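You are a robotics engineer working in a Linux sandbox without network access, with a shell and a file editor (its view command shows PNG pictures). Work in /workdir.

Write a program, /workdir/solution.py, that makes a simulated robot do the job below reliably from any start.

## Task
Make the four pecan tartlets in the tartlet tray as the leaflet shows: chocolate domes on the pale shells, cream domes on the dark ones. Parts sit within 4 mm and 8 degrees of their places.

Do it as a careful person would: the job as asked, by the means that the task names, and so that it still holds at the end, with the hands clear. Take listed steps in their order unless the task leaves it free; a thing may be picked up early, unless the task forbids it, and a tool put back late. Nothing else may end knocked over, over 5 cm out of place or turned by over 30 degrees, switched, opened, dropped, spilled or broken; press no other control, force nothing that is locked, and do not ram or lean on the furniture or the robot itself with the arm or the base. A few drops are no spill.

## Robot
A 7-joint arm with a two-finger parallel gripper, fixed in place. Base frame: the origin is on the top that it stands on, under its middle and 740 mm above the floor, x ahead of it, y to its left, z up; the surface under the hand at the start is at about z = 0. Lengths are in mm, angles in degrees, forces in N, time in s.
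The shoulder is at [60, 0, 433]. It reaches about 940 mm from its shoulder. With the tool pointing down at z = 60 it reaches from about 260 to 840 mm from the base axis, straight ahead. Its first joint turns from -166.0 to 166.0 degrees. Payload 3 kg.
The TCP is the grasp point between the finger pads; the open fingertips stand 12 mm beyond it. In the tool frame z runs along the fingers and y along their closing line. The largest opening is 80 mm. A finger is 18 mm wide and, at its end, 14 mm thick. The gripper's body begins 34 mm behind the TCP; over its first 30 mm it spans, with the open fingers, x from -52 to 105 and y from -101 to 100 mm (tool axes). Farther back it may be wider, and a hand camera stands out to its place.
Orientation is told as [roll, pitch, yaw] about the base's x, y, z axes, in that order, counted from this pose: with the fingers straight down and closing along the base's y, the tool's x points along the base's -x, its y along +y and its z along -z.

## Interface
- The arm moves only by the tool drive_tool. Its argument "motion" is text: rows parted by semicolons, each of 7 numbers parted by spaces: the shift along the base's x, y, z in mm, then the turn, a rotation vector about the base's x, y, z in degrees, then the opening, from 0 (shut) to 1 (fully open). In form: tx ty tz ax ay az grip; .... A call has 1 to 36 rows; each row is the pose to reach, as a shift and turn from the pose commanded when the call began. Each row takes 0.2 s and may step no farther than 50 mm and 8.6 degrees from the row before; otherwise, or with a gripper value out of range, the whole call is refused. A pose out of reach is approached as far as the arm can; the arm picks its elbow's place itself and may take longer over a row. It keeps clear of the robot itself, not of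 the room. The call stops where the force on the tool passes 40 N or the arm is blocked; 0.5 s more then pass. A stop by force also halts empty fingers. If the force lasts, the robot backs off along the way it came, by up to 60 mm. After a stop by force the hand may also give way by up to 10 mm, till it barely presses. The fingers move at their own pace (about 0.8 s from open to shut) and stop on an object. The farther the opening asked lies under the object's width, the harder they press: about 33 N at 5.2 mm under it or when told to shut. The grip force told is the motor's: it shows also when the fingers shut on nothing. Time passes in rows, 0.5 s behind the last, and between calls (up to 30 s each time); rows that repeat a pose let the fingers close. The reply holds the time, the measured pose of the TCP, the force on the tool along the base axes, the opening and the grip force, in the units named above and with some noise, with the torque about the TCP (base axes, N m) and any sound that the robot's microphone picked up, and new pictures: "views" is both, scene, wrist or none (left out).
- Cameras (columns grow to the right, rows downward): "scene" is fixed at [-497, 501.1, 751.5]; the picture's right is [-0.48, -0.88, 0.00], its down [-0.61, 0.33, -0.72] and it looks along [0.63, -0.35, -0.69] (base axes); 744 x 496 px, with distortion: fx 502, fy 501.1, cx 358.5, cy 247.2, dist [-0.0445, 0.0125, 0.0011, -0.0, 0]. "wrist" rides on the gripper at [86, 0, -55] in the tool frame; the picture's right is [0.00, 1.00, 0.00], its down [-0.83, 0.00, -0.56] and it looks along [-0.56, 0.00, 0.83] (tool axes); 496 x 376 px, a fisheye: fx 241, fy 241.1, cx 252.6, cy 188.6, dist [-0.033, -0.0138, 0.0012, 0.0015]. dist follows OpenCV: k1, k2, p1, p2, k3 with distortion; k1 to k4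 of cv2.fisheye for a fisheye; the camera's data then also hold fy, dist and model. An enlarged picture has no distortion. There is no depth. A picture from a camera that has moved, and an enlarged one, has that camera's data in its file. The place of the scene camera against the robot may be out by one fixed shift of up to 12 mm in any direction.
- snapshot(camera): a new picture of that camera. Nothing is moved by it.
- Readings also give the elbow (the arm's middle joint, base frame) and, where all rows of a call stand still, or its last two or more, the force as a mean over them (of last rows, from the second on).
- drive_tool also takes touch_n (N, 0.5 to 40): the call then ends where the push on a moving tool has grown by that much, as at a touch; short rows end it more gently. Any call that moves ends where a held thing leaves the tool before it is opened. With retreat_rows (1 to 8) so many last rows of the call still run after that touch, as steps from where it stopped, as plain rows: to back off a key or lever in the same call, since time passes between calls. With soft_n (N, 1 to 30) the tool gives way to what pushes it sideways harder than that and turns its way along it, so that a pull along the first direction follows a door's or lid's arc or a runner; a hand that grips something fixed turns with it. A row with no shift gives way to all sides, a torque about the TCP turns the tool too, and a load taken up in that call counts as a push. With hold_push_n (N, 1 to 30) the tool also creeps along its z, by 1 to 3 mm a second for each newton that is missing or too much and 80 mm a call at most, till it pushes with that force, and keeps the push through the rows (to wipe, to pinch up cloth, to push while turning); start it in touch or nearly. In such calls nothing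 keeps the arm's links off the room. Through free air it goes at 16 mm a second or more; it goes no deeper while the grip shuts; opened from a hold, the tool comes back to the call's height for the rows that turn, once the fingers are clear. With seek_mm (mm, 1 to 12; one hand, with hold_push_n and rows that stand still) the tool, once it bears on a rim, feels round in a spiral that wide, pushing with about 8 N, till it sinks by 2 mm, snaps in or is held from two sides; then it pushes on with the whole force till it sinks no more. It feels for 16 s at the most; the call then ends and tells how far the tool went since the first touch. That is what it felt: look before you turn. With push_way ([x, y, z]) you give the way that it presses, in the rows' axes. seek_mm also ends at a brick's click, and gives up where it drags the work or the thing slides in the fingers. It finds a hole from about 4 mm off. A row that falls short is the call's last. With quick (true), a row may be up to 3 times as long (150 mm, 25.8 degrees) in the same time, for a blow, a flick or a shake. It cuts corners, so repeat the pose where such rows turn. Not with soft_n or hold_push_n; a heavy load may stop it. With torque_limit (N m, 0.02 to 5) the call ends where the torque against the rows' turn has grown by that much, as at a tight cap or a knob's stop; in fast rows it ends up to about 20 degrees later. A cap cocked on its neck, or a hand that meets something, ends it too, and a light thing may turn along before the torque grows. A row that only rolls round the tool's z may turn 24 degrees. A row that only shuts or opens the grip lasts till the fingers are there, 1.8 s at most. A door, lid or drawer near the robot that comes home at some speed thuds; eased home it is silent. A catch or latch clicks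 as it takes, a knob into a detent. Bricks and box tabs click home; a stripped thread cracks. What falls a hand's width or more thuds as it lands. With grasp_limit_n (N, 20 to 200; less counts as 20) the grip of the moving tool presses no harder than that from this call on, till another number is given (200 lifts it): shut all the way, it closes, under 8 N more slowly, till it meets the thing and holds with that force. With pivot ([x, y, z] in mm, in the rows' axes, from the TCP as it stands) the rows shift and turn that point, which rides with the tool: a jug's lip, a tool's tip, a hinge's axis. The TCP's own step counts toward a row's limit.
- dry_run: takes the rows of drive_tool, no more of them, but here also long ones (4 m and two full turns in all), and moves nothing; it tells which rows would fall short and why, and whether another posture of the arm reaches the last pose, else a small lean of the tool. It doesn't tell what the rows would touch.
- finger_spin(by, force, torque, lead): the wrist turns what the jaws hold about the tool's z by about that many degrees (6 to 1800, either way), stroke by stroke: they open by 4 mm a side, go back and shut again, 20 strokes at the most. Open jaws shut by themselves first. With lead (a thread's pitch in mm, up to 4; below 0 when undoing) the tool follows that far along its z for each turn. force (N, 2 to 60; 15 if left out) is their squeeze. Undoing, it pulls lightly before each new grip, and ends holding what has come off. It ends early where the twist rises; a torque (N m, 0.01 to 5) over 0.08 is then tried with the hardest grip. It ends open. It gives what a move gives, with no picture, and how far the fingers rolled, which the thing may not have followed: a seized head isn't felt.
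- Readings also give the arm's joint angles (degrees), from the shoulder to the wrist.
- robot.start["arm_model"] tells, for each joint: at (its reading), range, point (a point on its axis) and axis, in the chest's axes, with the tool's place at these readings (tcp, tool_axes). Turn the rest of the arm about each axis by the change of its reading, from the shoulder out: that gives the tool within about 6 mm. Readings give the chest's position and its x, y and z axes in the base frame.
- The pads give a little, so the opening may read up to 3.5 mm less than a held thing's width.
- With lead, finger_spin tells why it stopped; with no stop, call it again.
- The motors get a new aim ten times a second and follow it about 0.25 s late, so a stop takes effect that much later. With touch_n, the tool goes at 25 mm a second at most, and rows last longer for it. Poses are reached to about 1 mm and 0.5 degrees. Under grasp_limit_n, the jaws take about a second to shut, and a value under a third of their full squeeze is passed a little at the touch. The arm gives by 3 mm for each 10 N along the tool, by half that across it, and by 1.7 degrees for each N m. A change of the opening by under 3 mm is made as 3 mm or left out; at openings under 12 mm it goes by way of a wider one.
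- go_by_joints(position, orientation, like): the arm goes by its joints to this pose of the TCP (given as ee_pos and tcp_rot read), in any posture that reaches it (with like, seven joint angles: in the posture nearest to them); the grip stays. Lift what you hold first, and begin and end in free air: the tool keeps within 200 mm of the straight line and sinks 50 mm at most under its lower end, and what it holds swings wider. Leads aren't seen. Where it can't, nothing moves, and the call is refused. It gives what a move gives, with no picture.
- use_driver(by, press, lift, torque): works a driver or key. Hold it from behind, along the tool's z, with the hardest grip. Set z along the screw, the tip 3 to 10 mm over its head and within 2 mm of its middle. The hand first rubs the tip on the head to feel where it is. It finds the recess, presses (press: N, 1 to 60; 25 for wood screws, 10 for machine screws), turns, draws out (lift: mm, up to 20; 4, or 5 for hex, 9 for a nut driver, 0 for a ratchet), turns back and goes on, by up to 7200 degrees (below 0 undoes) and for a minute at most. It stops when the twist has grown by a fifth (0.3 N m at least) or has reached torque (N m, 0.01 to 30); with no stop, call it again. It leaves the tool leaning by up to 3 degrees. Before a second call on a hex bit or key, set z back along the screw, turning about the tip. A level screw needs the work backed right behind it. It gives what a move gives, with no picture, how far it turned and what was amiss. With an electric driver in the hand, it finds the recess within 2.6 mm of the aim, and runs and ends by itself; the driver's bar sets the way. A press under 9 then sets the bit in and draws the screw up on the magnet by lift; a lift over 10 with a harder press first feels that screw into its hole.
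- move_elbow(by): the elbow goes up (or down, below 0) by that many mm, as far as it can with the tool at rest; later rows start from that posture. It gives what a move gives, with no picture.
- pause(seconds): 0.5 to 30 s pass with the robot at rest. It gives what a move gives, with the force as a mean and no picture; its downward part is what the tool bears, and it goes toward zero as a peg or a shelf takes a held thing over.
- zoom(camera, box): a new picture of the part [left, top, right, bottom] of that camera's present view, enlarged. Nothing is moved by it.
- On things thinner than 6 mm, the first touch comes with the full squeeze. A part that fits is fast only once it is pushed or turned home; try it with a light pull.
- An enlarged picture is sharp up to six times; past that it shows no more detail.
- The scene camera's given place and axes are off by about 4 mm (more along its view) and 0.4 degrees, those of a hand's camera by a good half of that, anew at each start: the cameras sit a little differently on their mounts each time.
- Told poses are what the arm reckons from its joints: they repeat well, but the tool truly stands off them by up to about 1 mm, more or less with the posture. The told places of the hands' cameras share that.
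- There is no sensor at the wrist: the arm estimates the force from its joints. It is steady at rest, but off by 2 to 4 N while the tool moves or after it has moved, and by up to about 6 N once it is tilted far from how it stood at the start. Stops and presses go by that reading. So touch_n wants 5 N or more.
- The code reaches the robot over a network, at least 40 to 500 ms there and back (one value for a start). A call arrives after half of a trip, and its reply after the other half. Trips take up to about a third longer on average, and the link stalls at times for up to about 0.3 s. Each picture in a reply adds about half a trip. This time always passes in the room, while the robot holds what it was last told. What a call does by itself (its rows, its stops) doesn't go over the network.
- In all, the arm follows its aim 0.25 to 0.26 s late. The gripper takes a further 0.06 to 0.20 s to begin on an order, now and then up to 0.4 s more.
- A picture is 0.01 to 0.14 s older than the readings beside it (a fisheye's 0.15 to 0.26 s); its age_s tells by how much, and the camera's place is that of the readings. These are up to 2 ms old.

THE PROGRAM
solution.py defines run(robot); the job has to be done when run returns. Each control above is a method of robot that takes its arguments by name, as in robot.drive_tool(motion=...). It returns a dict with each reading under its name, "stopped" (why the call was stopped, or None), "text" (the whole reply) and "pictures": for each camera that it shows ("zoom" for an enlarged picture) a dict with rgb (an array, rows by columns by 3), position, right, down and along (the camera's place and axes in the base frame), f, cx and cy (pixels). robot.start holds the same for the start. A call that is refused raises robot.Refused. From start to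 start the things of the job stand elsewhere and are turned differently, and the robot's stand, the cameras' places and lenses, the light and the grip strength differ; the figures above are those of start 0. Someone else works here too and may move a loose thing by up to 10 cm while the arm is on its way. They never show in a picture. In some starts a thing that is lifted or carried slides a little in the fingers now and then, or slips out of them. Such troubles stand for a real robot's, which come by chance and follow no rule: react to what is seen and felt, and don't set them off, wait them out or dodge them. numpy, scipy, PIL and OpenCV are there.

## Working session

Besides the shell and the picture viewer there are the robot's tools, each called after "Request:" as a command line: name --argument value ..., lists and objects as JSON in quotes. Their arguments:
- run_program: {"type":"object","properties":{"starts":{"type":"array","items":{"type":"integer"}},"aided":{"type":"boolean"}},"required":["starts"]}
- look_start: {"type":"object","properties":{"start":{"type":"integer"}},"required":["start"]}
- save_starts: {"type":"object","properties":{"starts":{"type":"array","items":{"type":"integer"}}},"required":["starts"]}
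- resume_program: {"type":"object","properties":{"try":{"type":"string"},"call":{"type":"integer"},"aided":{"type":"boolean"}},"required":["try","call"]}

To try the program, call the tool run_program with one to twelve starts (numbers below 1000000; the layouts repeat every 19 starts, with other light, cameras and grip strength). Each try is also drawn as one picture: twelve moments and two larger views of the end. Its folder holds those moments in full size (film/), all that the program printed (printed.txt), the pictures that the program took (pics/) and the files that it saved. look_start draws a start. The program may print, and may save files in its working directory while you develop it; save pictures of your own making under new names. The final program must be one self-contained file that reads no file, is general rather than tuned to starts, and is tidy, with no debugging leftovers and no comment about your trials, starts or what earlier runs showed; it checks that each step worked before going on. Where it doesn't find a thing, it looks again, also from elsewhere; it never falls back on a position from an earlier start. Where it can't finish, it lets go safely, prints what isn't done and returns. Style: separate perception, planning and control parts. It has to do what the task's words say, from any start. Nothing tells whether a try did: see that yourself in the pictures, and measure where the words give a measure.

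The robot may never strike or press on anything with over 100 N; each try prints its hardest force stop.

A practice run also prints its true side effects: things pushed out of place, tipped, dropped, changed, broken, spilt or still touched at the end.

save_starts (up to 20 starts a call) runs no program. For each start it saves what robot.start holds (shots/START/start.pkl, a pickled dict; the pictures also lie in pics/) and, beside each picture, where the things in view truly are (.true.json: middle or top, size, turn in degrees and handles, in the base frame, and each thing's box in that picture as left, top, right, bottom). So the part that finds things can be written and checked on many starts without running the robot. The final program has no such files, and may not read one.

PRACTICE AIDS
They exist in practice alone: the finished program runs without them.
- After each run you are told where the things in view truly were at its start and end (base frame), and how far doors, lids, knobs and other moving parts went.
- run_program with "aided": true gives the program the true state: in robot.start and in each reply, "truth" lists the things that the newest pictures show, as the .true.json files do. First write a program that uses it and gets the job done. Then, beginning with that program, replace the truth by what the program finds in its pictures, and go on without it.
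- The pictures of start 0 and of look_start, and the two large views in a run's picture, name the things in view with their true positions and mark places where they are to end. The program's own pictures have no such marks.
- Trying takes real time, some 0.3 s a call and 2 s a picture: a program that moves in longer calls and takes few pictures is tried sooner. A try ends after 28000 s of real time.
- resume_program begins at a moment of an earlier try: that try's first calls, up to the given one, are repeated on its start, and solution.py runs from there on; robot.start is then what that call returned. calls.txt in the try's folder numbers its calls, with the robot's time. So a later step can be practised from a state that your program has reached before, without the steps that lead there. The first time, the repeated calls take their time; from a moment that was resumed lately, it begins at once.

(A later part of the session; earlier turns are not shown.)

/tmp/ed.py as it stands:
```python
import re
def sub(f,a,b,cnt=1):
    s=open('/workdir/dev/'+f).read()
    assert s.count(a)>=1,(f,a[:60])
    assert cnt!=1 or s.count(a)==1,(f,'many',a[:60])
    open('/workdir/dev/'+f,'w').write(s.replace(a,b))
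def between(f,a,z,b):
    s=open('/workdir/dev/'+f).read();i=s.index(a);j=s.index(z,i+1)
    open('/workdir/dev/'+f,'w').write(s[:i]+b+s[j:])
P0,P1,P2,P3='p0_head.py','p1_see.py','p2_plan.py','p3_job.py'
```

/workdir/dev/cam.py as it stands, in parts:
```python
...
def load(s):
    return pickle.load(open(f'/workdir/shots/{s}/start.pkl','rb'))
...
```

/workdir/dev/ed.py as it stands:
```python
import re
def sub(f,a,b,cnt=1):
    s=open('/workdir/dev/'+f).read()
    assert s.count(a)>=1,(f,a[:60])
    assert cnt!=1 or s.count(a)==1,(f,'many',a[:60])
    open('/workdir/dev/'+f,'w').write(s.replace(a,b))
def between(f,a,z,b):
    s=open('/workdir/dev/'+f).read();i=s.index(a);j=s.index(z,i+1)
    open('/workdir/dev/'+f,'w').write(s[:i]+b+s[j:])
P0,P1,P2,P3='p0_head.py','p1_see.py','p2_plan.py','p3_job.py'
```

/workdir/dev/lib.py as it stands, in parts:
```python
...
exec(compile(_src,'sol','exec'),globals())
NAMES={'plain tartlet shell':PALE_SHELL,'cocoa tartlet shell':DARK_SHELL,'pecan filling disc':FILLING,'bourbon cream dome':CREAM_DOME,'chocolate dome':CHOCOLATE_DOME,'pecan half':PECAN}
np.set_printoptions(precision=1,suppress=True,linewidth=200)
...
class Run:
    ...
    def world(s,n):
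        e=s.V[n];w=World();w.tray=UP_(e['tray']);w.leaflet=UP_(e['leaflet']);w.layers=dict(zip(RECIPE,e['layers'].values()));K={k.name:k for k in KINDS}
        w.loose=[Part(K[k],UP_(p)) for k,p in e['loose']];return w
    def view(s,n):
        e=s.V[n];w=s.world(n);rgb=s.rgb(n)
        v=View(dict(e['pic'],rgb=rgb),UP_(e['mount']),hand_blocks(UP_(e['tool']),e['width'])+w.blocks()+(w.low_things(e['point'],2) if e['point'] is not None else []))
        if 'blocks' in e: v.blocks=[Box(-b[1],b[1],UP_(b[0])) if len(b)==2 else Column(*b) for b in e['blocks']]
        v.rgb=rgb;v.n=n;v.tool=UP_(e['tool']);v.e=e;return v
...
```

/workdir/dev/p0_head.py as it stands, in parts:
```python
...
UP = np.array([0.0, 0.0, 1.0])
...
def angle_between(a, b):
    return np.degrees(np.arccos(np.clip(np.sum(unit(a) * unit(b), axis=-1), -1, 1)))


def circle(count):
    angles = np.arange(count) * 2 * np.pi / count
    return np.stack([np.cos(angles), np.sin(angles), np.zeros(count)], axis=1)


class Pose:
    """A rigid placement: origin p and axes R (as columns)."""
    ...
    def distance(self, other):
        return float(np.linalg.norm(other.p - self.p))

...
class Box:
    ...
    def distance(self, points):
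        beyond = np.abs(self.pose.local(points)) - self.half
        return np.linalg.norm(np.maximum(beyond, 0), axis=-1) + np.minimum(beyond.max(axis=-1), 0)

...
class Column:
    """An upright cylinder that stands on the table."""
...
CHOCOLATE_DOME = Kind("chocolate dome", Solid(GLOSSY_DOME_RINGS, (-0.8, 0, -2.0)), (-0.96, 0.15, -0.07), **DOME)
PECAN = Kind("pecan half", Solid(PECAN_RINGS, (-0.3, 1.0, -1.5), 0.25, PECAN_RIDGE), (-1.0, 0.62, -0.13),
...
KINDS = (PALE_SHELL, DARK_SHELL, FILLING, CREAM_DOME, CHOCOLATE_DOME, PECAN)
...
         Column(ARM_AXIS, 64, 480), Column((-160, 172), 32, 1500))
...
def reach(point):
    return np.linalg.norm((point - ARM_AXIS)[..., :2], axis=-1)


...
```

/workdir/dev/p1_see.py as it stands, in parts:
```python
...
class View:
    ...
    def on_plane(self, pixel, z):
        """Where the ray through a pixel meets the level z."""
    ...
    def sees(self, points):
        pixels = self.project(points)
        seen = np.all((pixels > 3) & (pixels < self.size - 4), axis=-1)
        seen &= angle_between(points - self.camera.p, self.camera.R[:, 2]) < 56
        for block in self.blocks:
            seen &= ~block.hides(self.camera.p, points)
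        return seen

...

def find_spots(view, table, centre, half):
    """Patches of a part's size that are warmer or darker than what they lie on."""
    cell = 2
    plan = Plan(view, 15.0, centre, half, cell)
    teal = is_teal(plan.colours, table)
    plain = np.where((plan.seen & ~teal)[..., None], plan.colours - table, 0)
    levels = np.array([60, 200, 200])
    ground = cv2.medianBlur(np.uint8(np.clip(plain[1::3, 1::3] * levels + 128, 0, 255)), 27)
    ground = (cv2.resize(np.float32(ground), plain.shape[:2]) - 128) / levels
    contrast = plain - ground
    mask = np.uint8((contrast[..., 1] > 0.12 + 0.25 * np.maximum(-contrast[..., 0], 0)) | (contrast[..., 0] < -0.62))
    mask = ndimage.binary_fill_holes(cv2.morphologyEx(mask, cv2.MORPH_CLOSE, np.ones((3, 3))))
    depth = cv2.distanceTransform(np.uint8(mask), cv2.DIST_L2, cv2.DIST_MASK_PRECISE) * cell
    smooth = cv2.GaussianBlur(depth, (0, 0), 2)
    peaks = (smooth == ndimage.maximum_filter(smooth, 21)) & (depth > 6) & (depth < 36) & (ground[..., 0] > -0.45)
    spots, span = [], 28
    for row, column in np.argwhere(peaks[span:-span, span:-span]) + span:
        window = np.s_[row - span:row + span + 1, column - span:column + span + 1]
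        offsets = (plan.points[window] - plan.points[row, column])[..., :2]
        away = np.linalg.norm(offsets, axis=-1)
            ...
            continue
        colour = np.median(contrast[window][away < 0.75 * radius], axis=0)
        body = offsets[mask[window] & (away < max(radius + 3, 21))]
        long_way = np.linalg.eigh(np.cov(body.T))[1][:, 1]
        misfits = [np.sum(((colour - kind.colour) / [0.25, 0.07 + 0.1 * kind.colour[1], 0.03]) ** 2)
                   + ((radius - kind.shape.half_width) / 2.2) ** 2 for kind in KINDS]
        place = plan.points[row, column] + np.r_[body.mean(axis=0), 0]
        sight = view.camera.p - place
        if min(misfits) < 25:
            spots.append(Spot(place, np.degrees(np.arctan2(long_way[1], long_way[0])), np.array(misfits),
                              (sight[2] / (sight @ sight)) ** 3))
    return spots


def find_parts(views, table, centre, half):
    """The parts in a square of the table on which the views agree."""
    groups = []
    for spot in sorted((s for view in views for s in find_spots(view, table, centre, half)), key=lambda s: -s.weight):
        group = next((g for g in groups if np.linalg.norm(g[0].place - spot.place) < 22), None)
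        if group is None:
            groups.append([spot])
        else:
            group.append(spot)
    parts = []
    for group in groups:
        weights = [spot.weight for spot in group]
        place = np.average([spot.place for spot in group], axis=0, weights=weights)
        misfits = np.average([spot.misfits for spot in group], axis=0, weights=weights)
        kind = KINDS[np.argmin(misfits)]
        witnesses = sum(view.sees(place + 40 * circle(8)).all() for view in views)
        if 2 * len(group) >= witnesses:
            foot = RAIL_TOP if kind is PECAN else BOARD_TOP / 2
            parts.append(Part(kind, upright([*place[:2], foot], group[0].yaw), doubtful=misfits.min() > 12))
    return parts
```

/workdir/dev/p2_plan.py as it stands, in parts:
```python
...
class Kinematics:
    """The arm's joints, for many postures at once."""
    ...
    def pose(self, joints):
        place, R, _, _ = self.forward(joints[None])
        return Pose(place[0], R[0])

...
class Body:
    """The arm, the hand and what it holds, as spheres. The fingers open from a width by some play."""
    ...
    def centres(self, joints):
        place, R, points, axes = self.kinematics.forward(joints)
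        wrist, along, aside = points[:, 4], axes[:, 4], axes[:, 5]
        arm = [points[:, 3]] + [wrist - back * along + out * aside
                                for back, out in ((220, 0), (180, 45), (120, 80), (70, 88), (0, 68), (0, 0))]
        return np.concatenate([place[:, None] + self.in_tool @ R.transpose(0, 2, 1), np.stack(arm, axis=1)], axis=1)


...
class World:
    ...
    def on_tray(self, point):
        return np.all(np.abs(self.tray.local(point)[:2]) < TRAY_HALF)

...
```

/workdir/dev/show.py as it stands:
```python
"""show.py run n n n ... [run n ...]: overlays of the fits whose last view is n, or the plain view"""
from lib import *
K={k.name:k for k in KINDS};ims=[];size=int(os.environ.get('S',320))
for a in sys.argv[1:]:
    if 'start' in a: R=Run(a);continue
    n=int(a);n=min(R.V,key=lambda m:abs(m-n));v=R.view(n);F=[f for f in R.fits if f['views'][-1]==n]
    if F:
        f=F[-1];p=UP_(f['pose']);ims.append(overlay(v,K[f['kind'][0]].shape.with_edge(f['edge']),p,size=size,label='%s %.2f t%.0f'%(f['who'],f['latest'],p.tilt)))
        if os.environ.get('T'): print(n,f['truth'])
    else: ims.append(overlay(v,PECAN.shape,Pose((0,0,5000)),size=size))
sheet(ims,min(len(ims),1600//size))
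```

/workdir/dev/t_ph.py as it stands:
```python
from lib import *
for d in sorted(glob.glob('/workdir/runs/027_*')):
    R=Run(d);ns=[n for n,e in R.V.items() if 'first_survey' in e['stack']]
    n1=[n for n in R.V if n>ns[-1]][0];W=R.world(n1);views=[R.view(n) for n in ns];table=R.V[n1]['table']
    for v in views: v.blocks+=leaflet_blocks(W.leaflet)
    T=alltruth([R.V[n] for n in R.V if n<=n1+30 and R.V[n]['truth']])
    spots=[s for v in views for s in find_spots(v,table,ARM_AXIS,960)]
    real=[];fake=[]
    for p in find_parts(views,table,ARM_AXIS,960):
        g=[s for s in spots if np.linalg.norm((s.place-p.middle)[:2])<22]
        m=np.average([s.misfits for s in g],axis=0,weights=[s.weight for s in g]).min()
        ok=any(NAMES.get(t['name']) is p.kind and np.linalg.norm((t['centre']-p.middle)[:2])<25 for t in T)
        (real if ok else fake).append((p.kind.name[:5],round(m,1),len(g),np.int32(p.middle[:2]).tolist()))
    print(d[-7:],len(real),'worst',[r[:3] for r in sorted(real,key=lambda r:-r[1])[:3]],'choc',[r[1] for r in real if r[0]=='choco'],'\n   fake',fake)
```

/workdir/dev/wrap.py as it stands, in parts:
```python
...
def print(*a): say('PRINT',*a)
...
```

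```bash
cd /workdir/dev; cat > t_ref.py <<'E'
from lib import *
start=pickle.load(open(glob.glob('/workdir/shots/*/start.pkl')[0],'rb'));K=Kinematics(start);B=Body(K,80)
ok=[];bad=[]
for d in glob.glob('/workdir/runs/0[23][790]_*/log.pkl'):
    if '020_' in d: continue
    for e in pickle.load(open(d,'rb')):
        if e['t']=='refused': bad.append((np.array(e['kw']['like']),e.get('dry','')))
        elif e['t']=='call' and e['k']=='go_by_joints' and reach(np.array(e['kw']['position']))<260: ok.append((np.array(e['kw']['like']),np.array(e['r']['joint angles'])))
n=len(B.radii)
def feats(q):
    c=B.centres(q[None])[0];p=K.pose(q);dp=STAND[0].distance(c)-B.radii;dc=STAND[2].distance(c)-B.radii
    return p,dp,dc
print(len(ok),len(bad))
for q,t in bad:
    p,dp,dc=feats(q);print(np.int32(q),np.int32(p.p),'lean %.0f'%angle_between(p.R[:,2],-UP),'plate %.0f'%dp.min(),np.int32(B.in_tool[dp.argmin()]) if dp.argmin()<n-7 else dp.argmin()-n,'col %.0f'%dc.min(),dc.argmin()-n,t[33:75])
print('accepted, tightest')
for key in (1,2):
  for q,a in sorted(ok,key=lambda x:feats(x[1])[key].min())[:6]:
    p,dp,dc=feats(a);print(np.int32(a),np.int32(p.p),'lean %.0f'%angle_between(p.R[:,2],-UP),'plate %.0f'%dp.min(),np.int32(B.in_tool[dp.argmin()]) if dp.argmin()<n-7 else dp.argmin()-n,'col %.0f'%dc.min(),dc.argmin()-n)
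pickle.dump((ok,bad),open('/tmp/ref.pkl','wb'));print(K.low,K.high)
E
python t_ref.py
```

```text
704 10
[-86  43  40 167 -70  34  64] [207  11  78] lean 32 plate 18 [  9 -54  12] col 27 -18 he arm would meet the robot's body; short 
[-45  38  27 161 -41  40  38] [186  17  62] lean 46 plate 17 [  9 -54  12] col 27 -21 he arm would meet the robot's body; short 
[ 61  40 -43 165  70  42 -50] [200 -38  78] lean 32 plate 31 [  9 -54  12] col 20 -14 he arm would meet the robot's body; short 
[ -30   51   37  144  138  -25 -130] [215  57  67] lean 29 plate 49 [ 96 -21 -48] col 25 -18 he arm would meet the robot's body; short 
[-11  31  10 163 -21  34  14] [185  11  66] lean 47 plate 17 [ 9 54 12] col 29 -20 he arm would meet the robot's body; short 
[  9  26   6 169 -18  16  14] [195  62  66] lean 32 plate 18 [ 9 54 12] col 24 -15 he arm would meet the robot's body; short 
[  84   50  -53  161   86   76 -168] [217  76  79] lean 40 plate 17 [-9 54 12] col 32 -31 he arm would meet the robot's body; short 
[  64   33  -41  163   61   50 -119] [207  34  88] lean 39 plate 17 [ 9 54 12] col 36 -31 he arm would meet the robot's body; short 
[-95  61  46 159 -72  62  56] [199   0  62] lean 42 plate 21 [  9 -54  12] col 29 -21 he arm would meet the robot's body; short 
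[ 14  25  -5 166 -19  29   2] [199   0  78] lean 42 plate 15 [ 9 54 12] col 29 -19 
accepted, tightest
[ 41  26   4 154   0  40   2] [201 161  79] lean 42 plate 6 [ 9 54 12] col 108 -15
[ 38  27   6 154   0  39   4] [201 161  78] lean 42 plate 8 [ 9 54 12] col 108 -21
[ 36  27   6 154   0  40   4] [202 160  79] lean 42 plate 9 [ 9 54 12] col 107 -21
[103  48 -46 155  68  64 -35] [187 120  66] lean 42 plate 11 [ 9 54 12] col 64 -21
[  37   26    9  162    2   15 -176] [199 185  64] lean 25 plate 11 [  0 -50  -4] col 121 -1
[  28   25    4  167   20   21 -185] [186  88  68] lean 35 plate 11 [ -9 -54  12] col 68 -53
[  14   27  -14  170  -44    9 -164] [209  -1  65] lean 28 plate 18 [ -8 -89 -46] col 18 -2
[   0   31   11  169  -48    0 -116] [196 126  66] lean 22 plate 34 [-9 54 12] col 21 -2
[-23  40  28 163 -95  20 -87] [182 127  59] lean 18 plate 16 [ -8 -89 -46] col 22 -2
[ -16   38   20  162 -102   13  -77] [185 118  58] lean 16 plate 19 [-41 -10 -61] col 24 -2
[ -26   35   26  166  -65   22 -123] [185  89  66] lean 28 plate 17 [ -9 -54  12] col 28 -2
[-34  45  36 163 -87  30 -98] [184 130  59] lean 22 plate 16 [ -8 -89 -46] col 30 -2
[-164.  -99. -164.    6. -164.  -33. -209.] [164.  99. 164. 174. 164. 179. 119.]
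```

```bash
cd /workdir/dev; cat > t_ref2.py <<'E'
from lib import *
start=pickle.load(open(glob.glob('/workdir/shots/*/start.pkl')[0],'rb'));K=Kinematics(start);B=Body(K,80)
ok,bad=pickle.load(open('/tmp/ref.pkl','rb'))
O=np.array([a for q,a in ok]);X=np.array([q for q,t in bad]);n=len(B.radii)
print(np.int32(np.c_[B.in_tool,B.radii[:-7]][[-14+7,-15+7,-18+7,-20+7,-21+7,-31+7]]).tolist())
def dist(Q,blk,sel): 
    d=(blk.distance(B.centres(Q))-B.radii)[:,sel];return d.min(1)
for name,sel in (('hand',slice(12,n-7)),('hand-wrist',slice(12,n-10))):
  res=[]
  for cx in (0,20,40,60):
    for top in (100,120,140,170,200,240,480):
        blk=Column((cx,0),64+60-cx,top);o,x=dist(O,blk,sel),dist(X,blk,sel);t=np.sort(x)[-1]
        res.append(((o<=t).sum(),(o<=np.sort(x)[-3]).sum(),cx,top,np.int32(np.sort(x)).tolist(),np.int32(np.sort(o)[:6]).tolist()))
  print(name);[print(r) for r in sorted(res)[:4]]
E
python t_ref2.py | sed 's/np.int64//g'
```

```text
[[93, 8, -66, 17], [93, -8, -66, 17], [110, -21, -69, 2], [96, 0, -48, 2], [96, -21, -48, 2], [8, 89, -46, 14]]
hand
((6), (0), 60, 200, [19, 23, 24, 26, 27, 28, 29, 29, 32, 35], [31, 31, 32, 33, 34, 34])
((7), (0), 60, 240, [19, 23, 24, 26, 27, 28, 29, 29, 32, 35], [31, 31, 32, 33, 34, 34])
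((7), (0), 60, 480, [19, 23, 24, 26, 27, 28, 29, 29, 32, 35], [31, 31, 32, 33, 34, 34])
((8), (2), 40, 170, [21, 22, 24, 26, 27, 28, 29, 30, 31, 35], [28, 29, 31, 31, 33, 34])
hand-wrist
((6), (0), 60, 200, [19, 23, 24, 26, 27, 28, 29, 29, 32, 35], [31, 31, 32, 33, 34, 34])
((7), (0), 60, 240, [19, 23, 24, 26, 27, 28, 29, 29, 32, 35], [31, 31, 32, 33, 34, 34])
((7), (0), 60, 480, [19, 23, 24, 26, 27, 28, 29, 29, 32, 35], [31, 31, 32, 33, 34, 34])
((8), (2), 40, 170, [21, 22, 24, 26, 27, 28, 29, 30, 31, 35], [28, 29, 31, 31, 33, 34])
```

```bash
cd /workdir; L(){ awk -F'[][]' -v a=$2 -v b=$3 '$2>=a && $2<=b' runs/029_start$1/log.txt | cut -c1-${4:-165} | grep -v "^\[[0-9]*\] tray" | uniq | head -${5:-14}; }; L 17 585 660 150 12; cd dev; python - <<'E'
from lib import *
R=Run('029_start17')
for n,e in R.V.items():
    if 585<n<625 or n in (list(R.V)[6],): print(n,e['stack'][-3:-1],[np.int32(p[0]).tolist() for k,p in e['loose'] if 'choc' in k],[t['centre'] for t in e['truth'] or [] if 'choc' in t['name']][-1:])
E
S=400 python show.py 029_start17 589 590 595 599
```

```text
[586] inspect 1 sup 1.00/1.00 at [189.1 180.   28.3] tilt 2.7 d 2.8/2.7 err [-0.6  1.4  2.3] T 0  off [-1.1 -0.2  2.3]  chocolate dome (-45, -34) 
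[590] locate 1 sup 0.11/0.11 at [161.6  27.2   2. ] tilt 1.3 d 2.7/1.3 
[590] PRINT a chocolate dome is not where it was seen
[596] PRINT a chocolate dome is not where it was seen
[602] PRINT a chocolate dome is not where it was seen
[608] PRINT a chocolate dome is not where it was seen
[614] PRINT a chocolate dome is not where it was seen
[620] PRINT a chocolate dome is not where it was seen
[626] PRINT a chocolate dome is not where it was seen
[632] PRINT a chocolate dome is not where it was seen
[638] PRINT a chocolate dome is not where it was seen
[645] locate 1 sup 1.00/1.00 at [ 434.9 -208.4    1.6] tilt 1.3 d 1.7/1.3 err [ 1.1 -0.3  1.6] T 0  
23 ['calibrate', 'of_tray'] [[257, -17, 3], [130, -370, 3], [160, 24, 3]] [[255.0, -17.0, 15.0]]
586 ['add_layer', 'inspect'] [[130, -370, 3], [160, 24, 3], [190, 180, 26]] [[190.0, 179.0, 35.0]]
589 ['bring', 'pick'] [[130, -370, 3], [160, 24, 3]] [[190.0, 179.0, 35.0]]
590 ['bring', 'pick'] [[130, -370, 3], [160, 24, 3]] [[190.0, 179.0, 35.0]]
593 ['recover', 'search_near'] [[130, -370, 3], [160, 24, 3]] [[126.0, -373.0, 9.0]]
596 ['bring', 'pick'] [[130, -370, 3], [160, 24, 3]] [[126.0, -373.0, 9.0]]
599 ['recover', 'search_near'] [[160, 24, 3]] [[126.0, -373.0, 9.0]]
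602 ['bring', 'pick'] [[160, 24, 3], [129, -372, 3]] [[126.0, -373.0, 9.0]]
605 ['recover', 'search_near'] [[160, 24, 3]] [[126.0, -373.0, 9.0]]
608 ['bring', 'pick'] [[160, 24, 3], [297, -552, 3]] [[126.0, -373.0, 9.0]]
611 ['recover', 'search_near'] [[160, 24, 3]] [[126.0, -373.0, 9.0]]
614 ['bring', 'pick'] [[160, 24, 3], [140, -379, 3]] [[126.0, -373.0, 9.0]]
617 ['recover', 'search_near'] [[160, 24, 3]] [[126.0, -373.0, 9.0]]
620 ['bring', 'pick'] [[160, 24, 3], [308, -559, 3]] [[126.0, -373.0, 9.0]]
623 ['recover', 'search_near'] [[160, 24, 3]] [[126.0, -373.0, 9.0]]
```

View /tmp/a.png

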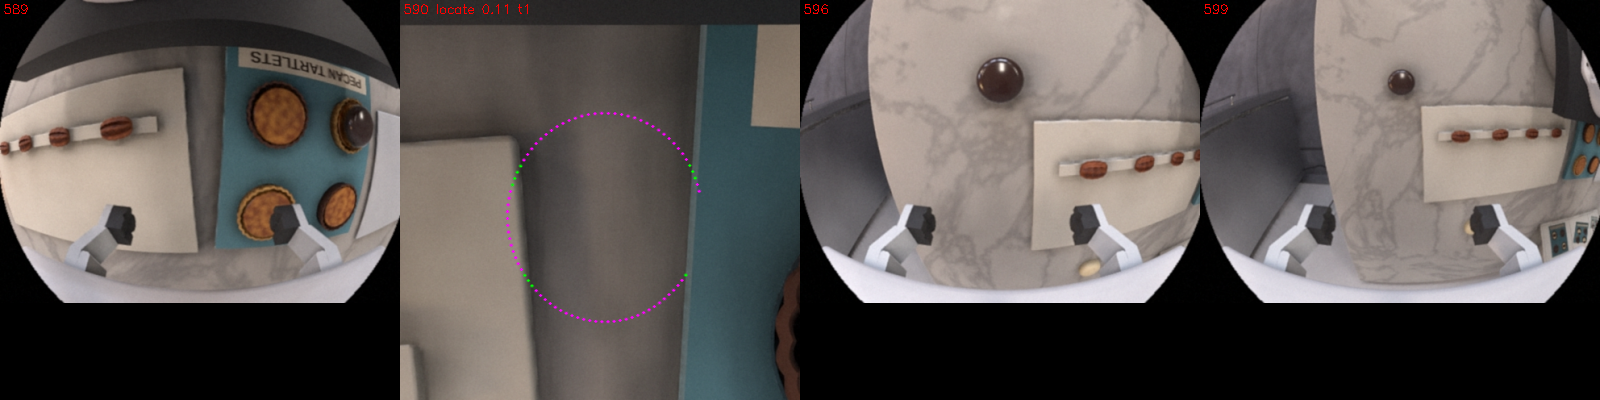

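```bash
cd /workdir/dev; cat > t_spot.py <<'E'
"""blob detector against the truth in all wide views of runs"""
from lib import *
import collections
src=open('/workdir/dev/p1_see.py').read();code=src[src.index('def find_spots'):src.index('def find_parts')]
code=code.replace("        if min(misfits) < 25:","        DBG.append((place,colour,radius,np.array(misfits)))\n        if min(misfits) < 25:");DBG=[];exec(code)
rows=[];fakes=[]
for d in sorted(sum([glob.glob('/workdir/runs/%s_*'%a) for a in sys.argv[1:]],[])):
    R=Run(d);seen=set()
    for n,e in R.V.items():
        who=e['stack'][-2]
        if who not in('pick','search_near') or 'of_part' in e['stack'] or not e['truth']: continue
        v=R.view(n);W=R.world(n);c=v.on_plane(v.centre,0);DBG.clear();find_spots(v,e['table'],c,260);used=set()
        for t in e['truth']:
            k=NAMES.get(t['name']);p=np.array(t['centre'])
            if k is None: continue
            j=[i for i,s in enumerate(DBG) if np.linalg.norm((s[0]-p)[:2])<22];used|=set(j)
            if W.on_tray(p) or np.abs(p-c)[:2].max()>190 or not v.sees(p+42*circle(8)).all(): continue
            rows.append((d[-11:],n,k.name,v.camera.distance(Pose(p)),angle_between(v.camera.p-p,UP),DBG[j[0]][1:] if j else None))
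        fakes+=[(d[-11:],n,np.int32(s[0]),*s[1:]) for i,s in enumerate(DBG) if i not in used and s[3].min()<25 and not W.on_tray(s[0]) and not any(np.linalg.norm((p[0]-s[0])[:2])<25 and k=='pecan half' for k,p in e['loose'])]
pickle.dump((rows,fakes),open('/tmp/spots.pkl','wb'))
for i,k in enumerate(KINDS):
    r=[x for x in rows if x[2]==k.name];g=[x[5] for x in r if x[5]]
    C=np.array([[*x[0],x[1]] for x in g]);m=np.array([x[2][i] for x in g])
    print(k.name,len(r),'no peak',len(r)-len(g),'>25:',(m>25).sum(),'wrong',sum(x[2].argmin()!=i for x in g),'mean',np.round(C.mean(0),2).tolist(),'sd',np.round(C.std(0),3).tolist(),'m90 %.0f'%np.percentile(m,90))
print('fakes',len(fakes),collections.Counter(KINDS[f[5].argmin()].name for f in fakes))
E
time python t_spot.py 029; python - <<'E'
import pickle,numpy as np
np.set_printoptions(precision=2,suppress=True)
rows,fakes=pickle.load(open('/tmp/spots.pkl','rb'))
for r in [r for r in rows if r[2].startswith('choc') and (r[5] is None or r[5][2][4]>20)][:14]: print(r[:2],'%.0f %.0f'%r[3:5],r[5] and (r[5][0],round(float(r[5][1]),1),round(r[5][2][4])))
for f in fakes[::max(1,len(fakes)//8)]: print('fake',f[:3],f[3],round(float(f[4]),1),round(f[5].min()))
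E
```

```text
pale shell 33 no peak 1 >25: 0 wrong 0 mean [-0.6, 0.8, 0.1, 29.82] sd [0.089, 0.033, 0.005, 0.5] m90 3
dark shell 26 no peak 0 >25: 0 wrong 0 mean [-1.3, 0.4, -0.09, 28.62] sd [0.111, 0.029, 0.004, 0.756] m90 1
filling disc 79 no peak 1 >25: 0 wrong 1 mean [-0.49, 0.93, 0.07, 24.21] sd [0.109, 0.128, 0.027, 0.586] m90 4
cream dome 24 no peak 0 >25: 0 wrong 0 mean [0.18, 0.21, 0.05, 19.93] sd [0.061, 0.007, 0.003, 0.524] m90 1
chocolate dome 33 no peak 0 >25: 0 wrong 8 mean [-1.03, 0.17, -0.08, 16.38] sd [0.106, 0.051, 0.016, 2.664] m90 15
pecan half 58 no peak 0 >25: 0 wrong 0 mean [-1.07, 0.73, -0.13, 11.84] sd [0.096, 0.055, 0.008, 0.872] m90 4
fakes 25 Counter({'chocolate dome': 21, 'cream dome': 4})
fake ('029_start11', 219, array([181, 114,  15], dtype=int32)) [-0.93 -0.01  0.  ] 12.6 22
fake ('029_start11', 548, array([-105,  842,   15], dtype=int32)) [0.19 0.4  0.06] 24.0 7
fake ('029_start11', 555, array([ 21, 807,  15], dtype=int32)) [-0.83 -0.13 -0.03] 14.0 21
fake ('029_start11', 555, array([ 27, 807,  15], dtype=int32)) [-0.87 -0.13 -0.03] 14.0 22
fake ('029_start11', 555, array([ 33, 807,  15], dtype=int32)) [-0.9  -0.14 -0.03] 14.0 23
fake ('029_start11', 555, array([ 39, 807,  15], dtype=int32)) [-0.92 -0.15 -0.03] 14.0 23
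fake ('029_start11', 555, array([ 83, 807,  15], dtype=int32)) [-0.92 -0.14 -0.03] 14.0 22
fake ('029_start17', 605, array([ 294, -546,   15], dtype=int32)) [-0.84 -0.04 -0.01] 21.6 9
fake ('029_start17', 641, array([ 298, -550,   15], dtype=int32)) [-0.86 -0.04 -0.02] 22.6 9
real	0m5.067s
user	0m4.964s
sys	0m0.351s
```

```bash
cd /workdir/dev; python - <<'E'
from ed import *
sub(P1,'''    mask = np.uint8((contrast[..., 1] > 0.12 + 0.25 * np.maximum(-contrast[..., 0], 0)) | (contrast[..., 0] < -0.62))
''','''    darkness = np.maximum(-contrast[..., 0], 0)
    mask = np.uint8((contrast[..., 1] > 0.12 + 0.25 * darkness) | (darkness - 6 * contrast[..., 2] > 0.75))
''')
sub(P0,'(-0.96, 0.15, -0.07)','(-1.0, 0.17, -0.08)')
E
python t_spot.py 029 027; python - <<'E'
import pickle,numpy as np
np.set_printoptions(precision=2,suppress=True)
rows,fakes=pickle.load(open('/tmp/spots.pkl','rb'))
for r in [r for r in rows if r[2].startswith('choc') and (r[5] is None or r[5][2][4]>8)][:10]: print(r[:2],'%.0f %.0f'%r[3:5],r[5] and (r[5][0],round(float(r[5][1]),1),np.round(r[5][2][4:])))
for r in [r for r in rows if r[5] is None]: print('none',r[:3],'%.0f %.0f'%r[3:5])
print('fake misfits',sorted(round(f[5].min()) for f in fakes))
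E
sed -i 's#runs/027_\*#runs/02[79]_*#' t_ph.py; python t_ph.py | sed 's/np.float64//g' | tr -d '\n' | sed -E "s/(_?start[0-9]+)/\n\1/g; s/worst.*choc \[/choc [/; s/\('pecan[^)]*\)[^)]*\),? ?//" | sed -E 's/worst \[.*\] choc/choc/' | cut -c1-170
```

```text
pale shell 52 no peak 1 >25: 0 wrong 0 mean [-0.63, 0.8, 0.1, 29.79] sd [0.106, 0.034, 0.005, 0.539] m90 4
dark shell 47 no peak 0 >25: 0 wrong 0 mean [-1.3, 0.4, -0.09, 28.87] sd [0.106, 0.03, 0.004, 0.71] m90 1
filling disc 137 no peak 1 >25: 0 wrong 1 mean [-0.49, 0.94, 0.07, 24.21] sd [0.103, 0.129, 0.029, 0.536] m90 4
cream dome 47 no peak 0 >25: 0 wrong 0 mean [0.16, 0.2, 0.05, 19.63] sd [0.074, 0.013, 0.004, 0.97] m90 2
chocolate dome 53 no peak 0 >25: 0 wrong 4 mean [-1.03, 0.16, -0.08, 17.51] sd [0.1, 0.051, 0.014, 2.45] m90 12
pecan half 142 no peak 0 >25: 0 wrong 0 mean [-1.07, 0.72, -0.13, 11.66] sd [0.113, 0.052, 0.009, 0.751] m90 3
fakes 14 Counter({'chocolate dome': 10, 'cream dome': 4})
('/027_start0', 408) 175 4 (array([-1.14,  0.23, -0.1 ]), 14.1, array([10., 14.]))
('/027_start8', 448) 172 3 (array([-1.1 ,  0.22, -0.1 ]), 14.0, array([10., 14.]))
('/027_start9', 391) 172 2 (array([-1.06,  0.2 , -0.1 ]), 14.1, array([ 9., 14.]))
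('/027_start9', 401) 172 4 (array([-1.06,  0.23, -0.1 ]), 14.4, array([ 9., 14.]))
('029_start10', 82) 342 26 (array([-0.96,  0.15, -0.07]), 14.0, array([ 9., 20.]))
('029_start11', 349) 307 15 (array([-1.17,  0.17, -0.09]), 12.2, array([15., 14.]))
('029_start17', 599) 301 3 (array([-1.07,  0.2 , -0.09]), 14.0, array([ 9., 16.]))
('029_start17', 605) 301 4 (array([-1.07,  0.2 , -0.09]), 12.8, array([13., 13.]))
('029_start17', 614) 172 7 (array([-1.12,  0.22, -0.1 ]), 12.6, array([14., 12.]))
('029_start17', 617) 301 4 (array([-1.09,  0.22, -0.1 ]), 12.6, array([14., 12.]))
none ('029_start11', 80, 'pale shell') 242 43
none ('029_start13', 152, 'filling disc') 212 38
fake misfits [6, 7, 7, 9, 11, 11, 14, 15, 15, 16, 21, 24, 24, 24]

_start0 16 choc [(3.5), (6.9)]    fake []
```

```bash
cd /workdir; ls dev; wc -l dev/p*.py; cat dev/build.sh
```

```text
base.py
build.sh
cam.py
ed.py
kin0.py
kinpart.py
lib.py
mont.py
old
p0_head.py
p1_see.py
p2_plan.py
p3_job.py
plate.py
shapefit.py
sheet.py
show.py
t.py
t_fit.py
t_handeye.py
t_moved.py
t_pec.py
t_ph.py
t_plate.py
t_ref.py
t_ref2.py
t_ridge.py
t_spot.py
t_survey.py
t_tray.py
tr.py
tr.sh
wrap.py
x_grip.py
x_grip2.py
x_grip3.py
x_grip4.py
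x_len.py
x_ref.py
  307 dev/p0_head.py
  346 dev/p1_see.py
  462 dev/p2_plan.py
  621 dev/p3_job.py
   20 dev/plate.py
 1756 total
#!/bin/bash
cd /workdir
if [ "$1" = final ]; then cat dev/p[0-3]_*.py > solution.py; else cat dev/p[0-3]_*.py dev/wrap.py $1 > solution.py; fi
python -m py_compile solution.py
```

```bash
cd /workdir; cat dev/p0_head.py
```

```text
"""Assemble four pecan tartlets in the tartlet tray, in the order of the leaflet.

Lengths are in mm, angles in degrees and forces in N, in the robot's base frame.
The parts of this file: models of the things, perception, planning, control, and the job.
"""
import copy
import itertools
from dataclasses import dataclass, field, replace

import cv2
import numpy as np
from scipy import ndimage
from scipy.linalg import block_diag
from scipy.optimize import least_squares
from scipy.spatial.transform import Rotation

# ----------------------------------------------------------------------------------------------
# Geometry and models of the things
# ----------------------------------------------------------------------------------------------

UP = np.array([0.0, 0.0, 1.0])
TOOL_DOWN = np.diag([-1.0, 1.0, -1.0])


def unit(vectors):
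    return vectors / np.maximum(np.linalg.norm(vectors, axis=-1, keepdims=True), 1e-9)


def turn(axes, angles):
    return Rotation.from_euler(axes, angles, degrees=True).as_matrix()


def angle_between(a, b):
    return np.degrees(np.arccos(np.clip(np.sum(unit(a) * unit(b), axis=-1), -1, 1)))


def circle(count):
    angles = np.arange(count) * 2 * np.pi / count
    return np.stack([np.cos(angles), np.sin(angles), np.zeros(count)], axis=1)


class Pose:
    """A rigid placement: origin p and axes R (as columns)."""

    def __init__(self, p=(0, 0, 0), R=None):
        self.p = np.array(p, float)
        self.R = np.eye(3) if R is None else np.array(R, float)

    def __matmul__(self, other):
        return Pose(self.apply(other.p), self.R @ other.R)

    def apply(self, points):
        return np.asarray(points, float) @ self.R.T + self.p

    def local(self, points):
        return (np.asarray(points, float) - self.p) @ self.R

    def inverse(self):
        return Pose(-self.p @ self.R, self.R.T)

    def shifted(self, shift):
        return Pose(self.p + shift, self.R)

    def nudged(self, step):
        """The pose after a shift step[:3] and a turn step[3:] about its own origin."""
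        return Pose(self.p + step[:3], Rotation.from_rotvec(step[3:], degrees=True).as_matrix() @ self.R)

    def step_to(self, other):
        return np.r_[other.p - self.p, Rotation.from_matrix(other.R @ self.R.T).as_rotvec(degrees=True)]

    def distance(self, other):
        return float(np.linalg.norm(other.p - self.p))

    def angle(self, other):
        return float(np.linalg.norm(self.step_to(other)[3:]))

    @property
    def tilt(self):
        return float(angle_between(self.R[:, 2], UP))

    @property
    def yaw(self):
        return float(np.degrees(np.arctan2(self.R[1, 0], self.R[0, 0])))


def upright(p, yaw=0.0):
    return Pose(p, turn("z", yaw))


class Box:
    """A block between two corners in the frame of a pose."""

    def __init__(self, low, high, pose=None):
        low, high = np.minimum(low, high), np.maximum(low, high)
        self.pose = (pose or Pose()) @ Pose((low + high) / 2)
        self.half = (high - low) / 2

    def distance(self, points):
        beyond = np.abs(self.pose.local(points)) - self.half
        return np.linalg.norm(np.maximum(beyond, 0), axis=-1) + np.minimum(beyond.max(axis=-1), 0)

    def hides(self, eye, points):
        start = self.pose.local(eye)
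        way = self.pose.local(points) - start
        way = np.where(np.abs(way) < 1e-6, 1e-6, way)
        a, b = (-self.half - start) / way, (self.half - start) / way
        enter, leave = np.minimum(a, b).max(axis=-1), np.maximum(a, b).min(axis=-1)
        return (enter < leave) & (enter < 1) & (leave > 0)


class Column:
    """An upright cylinder that stands on the table."""

    def __init__(self, centre, radius, top):
        self.centre, self.radius, self.top = np.array(centre[:2], float), radius, top

    def distance(self, points):
        side = np.linalg.norm(points[..., :2] - self.centre, axis=-1) - self.radius
        above = points[..., 2] - self.top
        return np.hypot(np.maximum(side, 0), np.maximum(above, 0)) + np.minimum(np.maximum(side, above), 0)

    def hides(self, eye, points):
        way = points - eye
        low = np.clip((self.top - eye[2]) / np.minimum(way[..., 2], -1e-6), 0, None)
        nearest = way[..., :2] @ (self.centre - eye[:2]) / np.maximum(np.sum(way[..., :2] ** 2, axis=-1), 1e-6)
        share = np.clip(nearest, np.minimum(low, 1), 1)[..., None]
        return (low < 1) & (np.linalg.norm(eye[:2] + share * way[..., :2] - self.centre, axis=-1) < self.radius)


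class Solid:
    """A convex part whose origin is the middle of its underside.

    It is given by round rings (radius, height) or by blunt ovals (half length, half width, height),
    and may bear marks on its top.
    """

    def __init__(self, rings, edge, bluntness=0.0, marks=None):
        self.marks = marks
        self.round = len(rings[0]) == 2
        self.radius = max(ring[0] for ring in rings)
        self.half_width = max(ring[-2] for ring in rings)
        self.height = rings[-1][-1]
        self.edge = np.array(edge, float)
        section = np.sign(circle(60)) * np.abs(circle(60)) ** (1 - bluntness)
        self.points = np.vstack([section * [ring[0], ring[-2], 0] + ring[-1] * UP for ring in rings])

    def with_edge(self, edge):
        other = copy.copy(self)
        other.edge = edge
        return other

    def outline(self, eye):
        """Points of the silhouette as seen from the eye, and the direction out of it at each."""
        along = unit(self.points.mean(axis=0) - eye)
        right = unit(np.cross(along, np.eye(3)[np.argmin(np.abs(along))]))
        plane = np.array([right, np.cross(along, right)])
        rays = self.points - eye
        flat = rays @ plane.T / (rays @ along)[:, None]
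        hull = cv2.convexHull(np.float32(flat * 1000), returnPoints=False)[:, 0]
        hull = np.r_[hull, hull[0]]
        length = np.r_[0, np.cumsum(np.linalg.norm(np.diff(flat[hull], axis=0), axis=1))]
        at = np.linspace(0, length[-1], 96, endpoint=False)
        points = np.stack([np.interp(at, length, column) for column in self.points[hull].T], axis=1)
        tangents = np.roll(points, -1, axis=0) - np.roll(points, 1, axis=0)
        out = unit(np.cross(tangents, points - eye))
        out *= np.sign(np.sum(out * (points - self.points.mean(axis=0)), axis=1))[:, None]
        silhouette = points, tangents, out, np.tile(self.edge, (len(points), 1))
        if self.marks and angle_between(-along, UP) < 50:
            return [np.concatenate(pair) for pair in zip(silhouette, self.marks)]
        return silhouette


class Drawing:
    """Flat convex patches, each given by its corners and by how its colour differs from that around it."""

    def __init__(self, patches, spacing):
        rows = []
        for corners, edge in patches:
            corners = np.array(corners, float)
            for a, b in zip(corners, np.roll(corners, -1, axis=0)):
                out = unit(np.cross(b - a, UP))
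                out *= np.sign(out @ (a - corners.mean(axis=0)))
                shares = np.linspace(0, 1, int(np.linalg.norm(b - a) / spacing) + 2)[1:-1]
                rows += [(a + share * (b - a), b - a, out, edge) for share in shares]
        self.samples = [np.array(column, float) for column in zip(*rows)]

    def outline(self, eye):
        return self.samples


def rectangle(left, right, near, far, z=0.0):
    return [(left, near, z), (right, near, z), (right, far, z), (left, far, z)]


# Colours are (log brightness, log red over blue, log green over magenta). An edge is told by weights
# on the colour just inside less the colour just outside.
TRAY_HALF = (90.0, 101.0)
TRAY_TOP = 15.0
TRAY_COLOUR = (-0.55, -0.5, 0.15)
WELLS = ((-45, 56), (45, 56), (-45, -34), (45, -34))


class TrayShape(Drawing):
    """The tray's top: its rim, its wells and its label, which lies along the side at -y."""

    def __init__(self):
        x, y = TRAY_HALF
        super().__init__([(rectangle(-x, x, -y, y, TRAY_TOP), (0, -1.5, 2.0)),
                          (rectangle(-80.4, 80.4, -96.5, -73.7, TRAY_TOP), (0.5, 1.0, -1.0))]
                         + [((*well, TRAY_TOP) + 27.5 * circle(26), (-1.0, 0, 0)) for well in WELLS], spacing=6)

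    def outline(self, eye):
        """Without the stretches of the rim where a side of the tray shows."""
        points, _, out, _ = self.samples
        on_rim = np.any(np.abs(points[:, :2]) > np.array(TRAY_HALF) - 0.1, axis=1)
        clear = ~on_rim | (np.sum(out * (eye - points), axis=1) < 0)
        return [column[clear] for column in self.samples]


@dataclass(frozen=True, eq=False)
class Kind:
    name: str
    shape: Solid
    colour: tuple       # against the table
    grips: tuple        # (turn of the closing line from the part's y, width between the pads)
    tip_height: float   # of the fingertips over the part's underside
    hold_height: float  # of the line where the pads bear
    seat: float         # height of the underside in the finished tartlet
    tip_limit: float    # how far over the seat the fingertips have to stay


SHELL_RINGS = [(23.3, 0), (28.1, 18), (28.1, 19)]
FILLING_RINGS = [(20.3, 0), (23.8, 13.5), (22.6, 15)]
DOME_RINGS = [(20.4, 0), (21.1, 1), (21.1, 9), (20.7, 11), (20.3, 13), (19, 15), (17.6, 16.5), (13, 18)]
GLOSSY_DOME_RINGS = [(radius - 0.55, height) for radius, height in DOME_RINGS]  # its rim mirrors the backdrop
PECAN_RINGS = [(13.8, 7.7, 0), (15.7, 9.7, 2), (16.3, 10, 4.5), (14.5, 9.5, 7), (11.3, 5.3, 9), (8.8, 2.4, 10)]
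PECAN_RIDGE = [np.array(column, float) for column in zip(*(
    ((x, 2.3 * side, 7.3), (1, 0, 0), (0, side, 0), (0.6, 0, 0)) for x in range(-11, 12, 2) for side in (-1, 1)))]

SHELL = dict(grips=((0, 57),), tip_height=10.5, hold_height=18, seat=7.5, tip_limit=9)
DOME = dict(grips=((0, 42),), tip_height=3.5, hold_height=8, seat=26, tip_limit=2)
PALE_SHELL = Kind("pale shell", Solid(SHELL_RINGS, (0, 1.0, 0)), (-0.39, 0.76, 0.10), **SHELL)
DARK_SHELL = Kind("dark shell", Solid(SHELL_RINGS, (-0.4, 1.0, -1.5)), (-1.22, 0.43, -0.09), **SHELL)
FILLING = Kind("filling disc", Solid(FILLING_RINGS, (0, 1.0, 0)), (-0.48, 0.92, 0.06),
               grips=((0, 47.3),), tip_height=10, hold_height=14, seat=11.5, tip_limit=16)
CREAM_DOME = Kind("cream dome", Solid(DOME_RINGS, (0.3, 3.0, 3.0)), (0.17, 0.20, 0.04), **DOME)
CHOCOLATE_DOME = Kind("chocolate dome", Solid(GLOSSY_DOME_RINGS, (-0.8, 0, -2.0)), (-1.0, 0.17, -0.08), **DOME)
PECAN = Kind("pecan half", Solid(PECAN_RINGS, (-0.3, 1.0, -1.5), 0.25, PECAN_RIDGE), (-1.0, 0.62, -0.13),
             grips=((0, 20.4), (90, 32.8)), tip_height=0.8, hold_height=4, seat=44, tip_limit=0.8)
KINDS = (PALE_SHELL, DARK_SHELL, FILLING, CREAM_DOME, CHOCOLATE_DOME, PECAN)

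# The leaflet's tartlets, from the bottom up, by their wells in the tray's frame; pecans lie along its x.
DARK_TARTLET = (DARK_SHELL, FILLING, CREAM_DOME, PECAN)
PALE_TARTLET = (PALE_SHELL, FILLING, CHOCOLATE_DOME, PECAN)
RECIPE = dict(zip(WELLS, (DARK_TARTLET, PALE_TARTLET, PALE_TARTLET, DARK_TARTLET)))

TRAY = TrayShape()
BOARD_TOP = 6.0
RAIL_TOP = 14.0

# The leaflet's frame lies on its sheet, in the middle of the lower edge, with y up the sheet.
LEAFLET_SLOPE = 60.0
LEAFLET_PANELS = (rectangle(80, 172, 16, 124),
                  [(-93, 42, 0), (7, 24, 0), (46, 108, 0), (-53, 125, 0)],
                  [(-194, 180, 0), (-125, 166, 0), (-103, 226, 0), (-171, 234, 0)])
LEAFLET = Drawing([(panel, (-0.3, -1.0, 1.0)) for panel in LEAFLET_PANELS], spacing=8)

# The robot's own stand: plate, pedestal, first link and post.
ARM_AXIS = np.array([60.0, 0.0, 0.0])
STAND = (Box((-200, -131, 70), (147.5, 216, 100)), Column((0, 0), 105, 70),
         Column(ARM_AXIS, 64, 480), Column((-160, 172), 32, 1500))


@dataclass(eq=False)
class Part:
    kind: Kind
    pose: Pose
    doubtful: bool = False
    face_down: bool = False
    setbacks: list = field(default_factory=list)  # the tool's poses where a step with this part failed

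    @property
    def middle(self):
        return self.pose.apply(self.kind.shape.height / 2 * UP)

    def column(self, wider=0.0, lower=0.0):
        top = self.pose.apply(self.kind.shape.points)[:, 2].max()
        return Column(self.middle, self.kind.shape.radius + wider, top - lower)


def leaflet_blocks(pose):
    foot = upright(pose.p, pose.yaw)
    return [Box((-214, -2, -8), (214, 310, 4), pose), Box((-160, 70, 0), (160, 195, 110), foot)]


def azimuth(point):
    return np.degrees(np.arctan2(point[..., 1] - ARM_AXIS[1], point[..., 0] - ARM_AXIS[0]))


def reach(point):
    return np.linalg.norm((point - ARM_AXIS)[..., :2], axis=-1)


def around_arm(radius, angle, z):
    return ARM_AXIS + turn("z", angle) @ [radius, 0, z]
```

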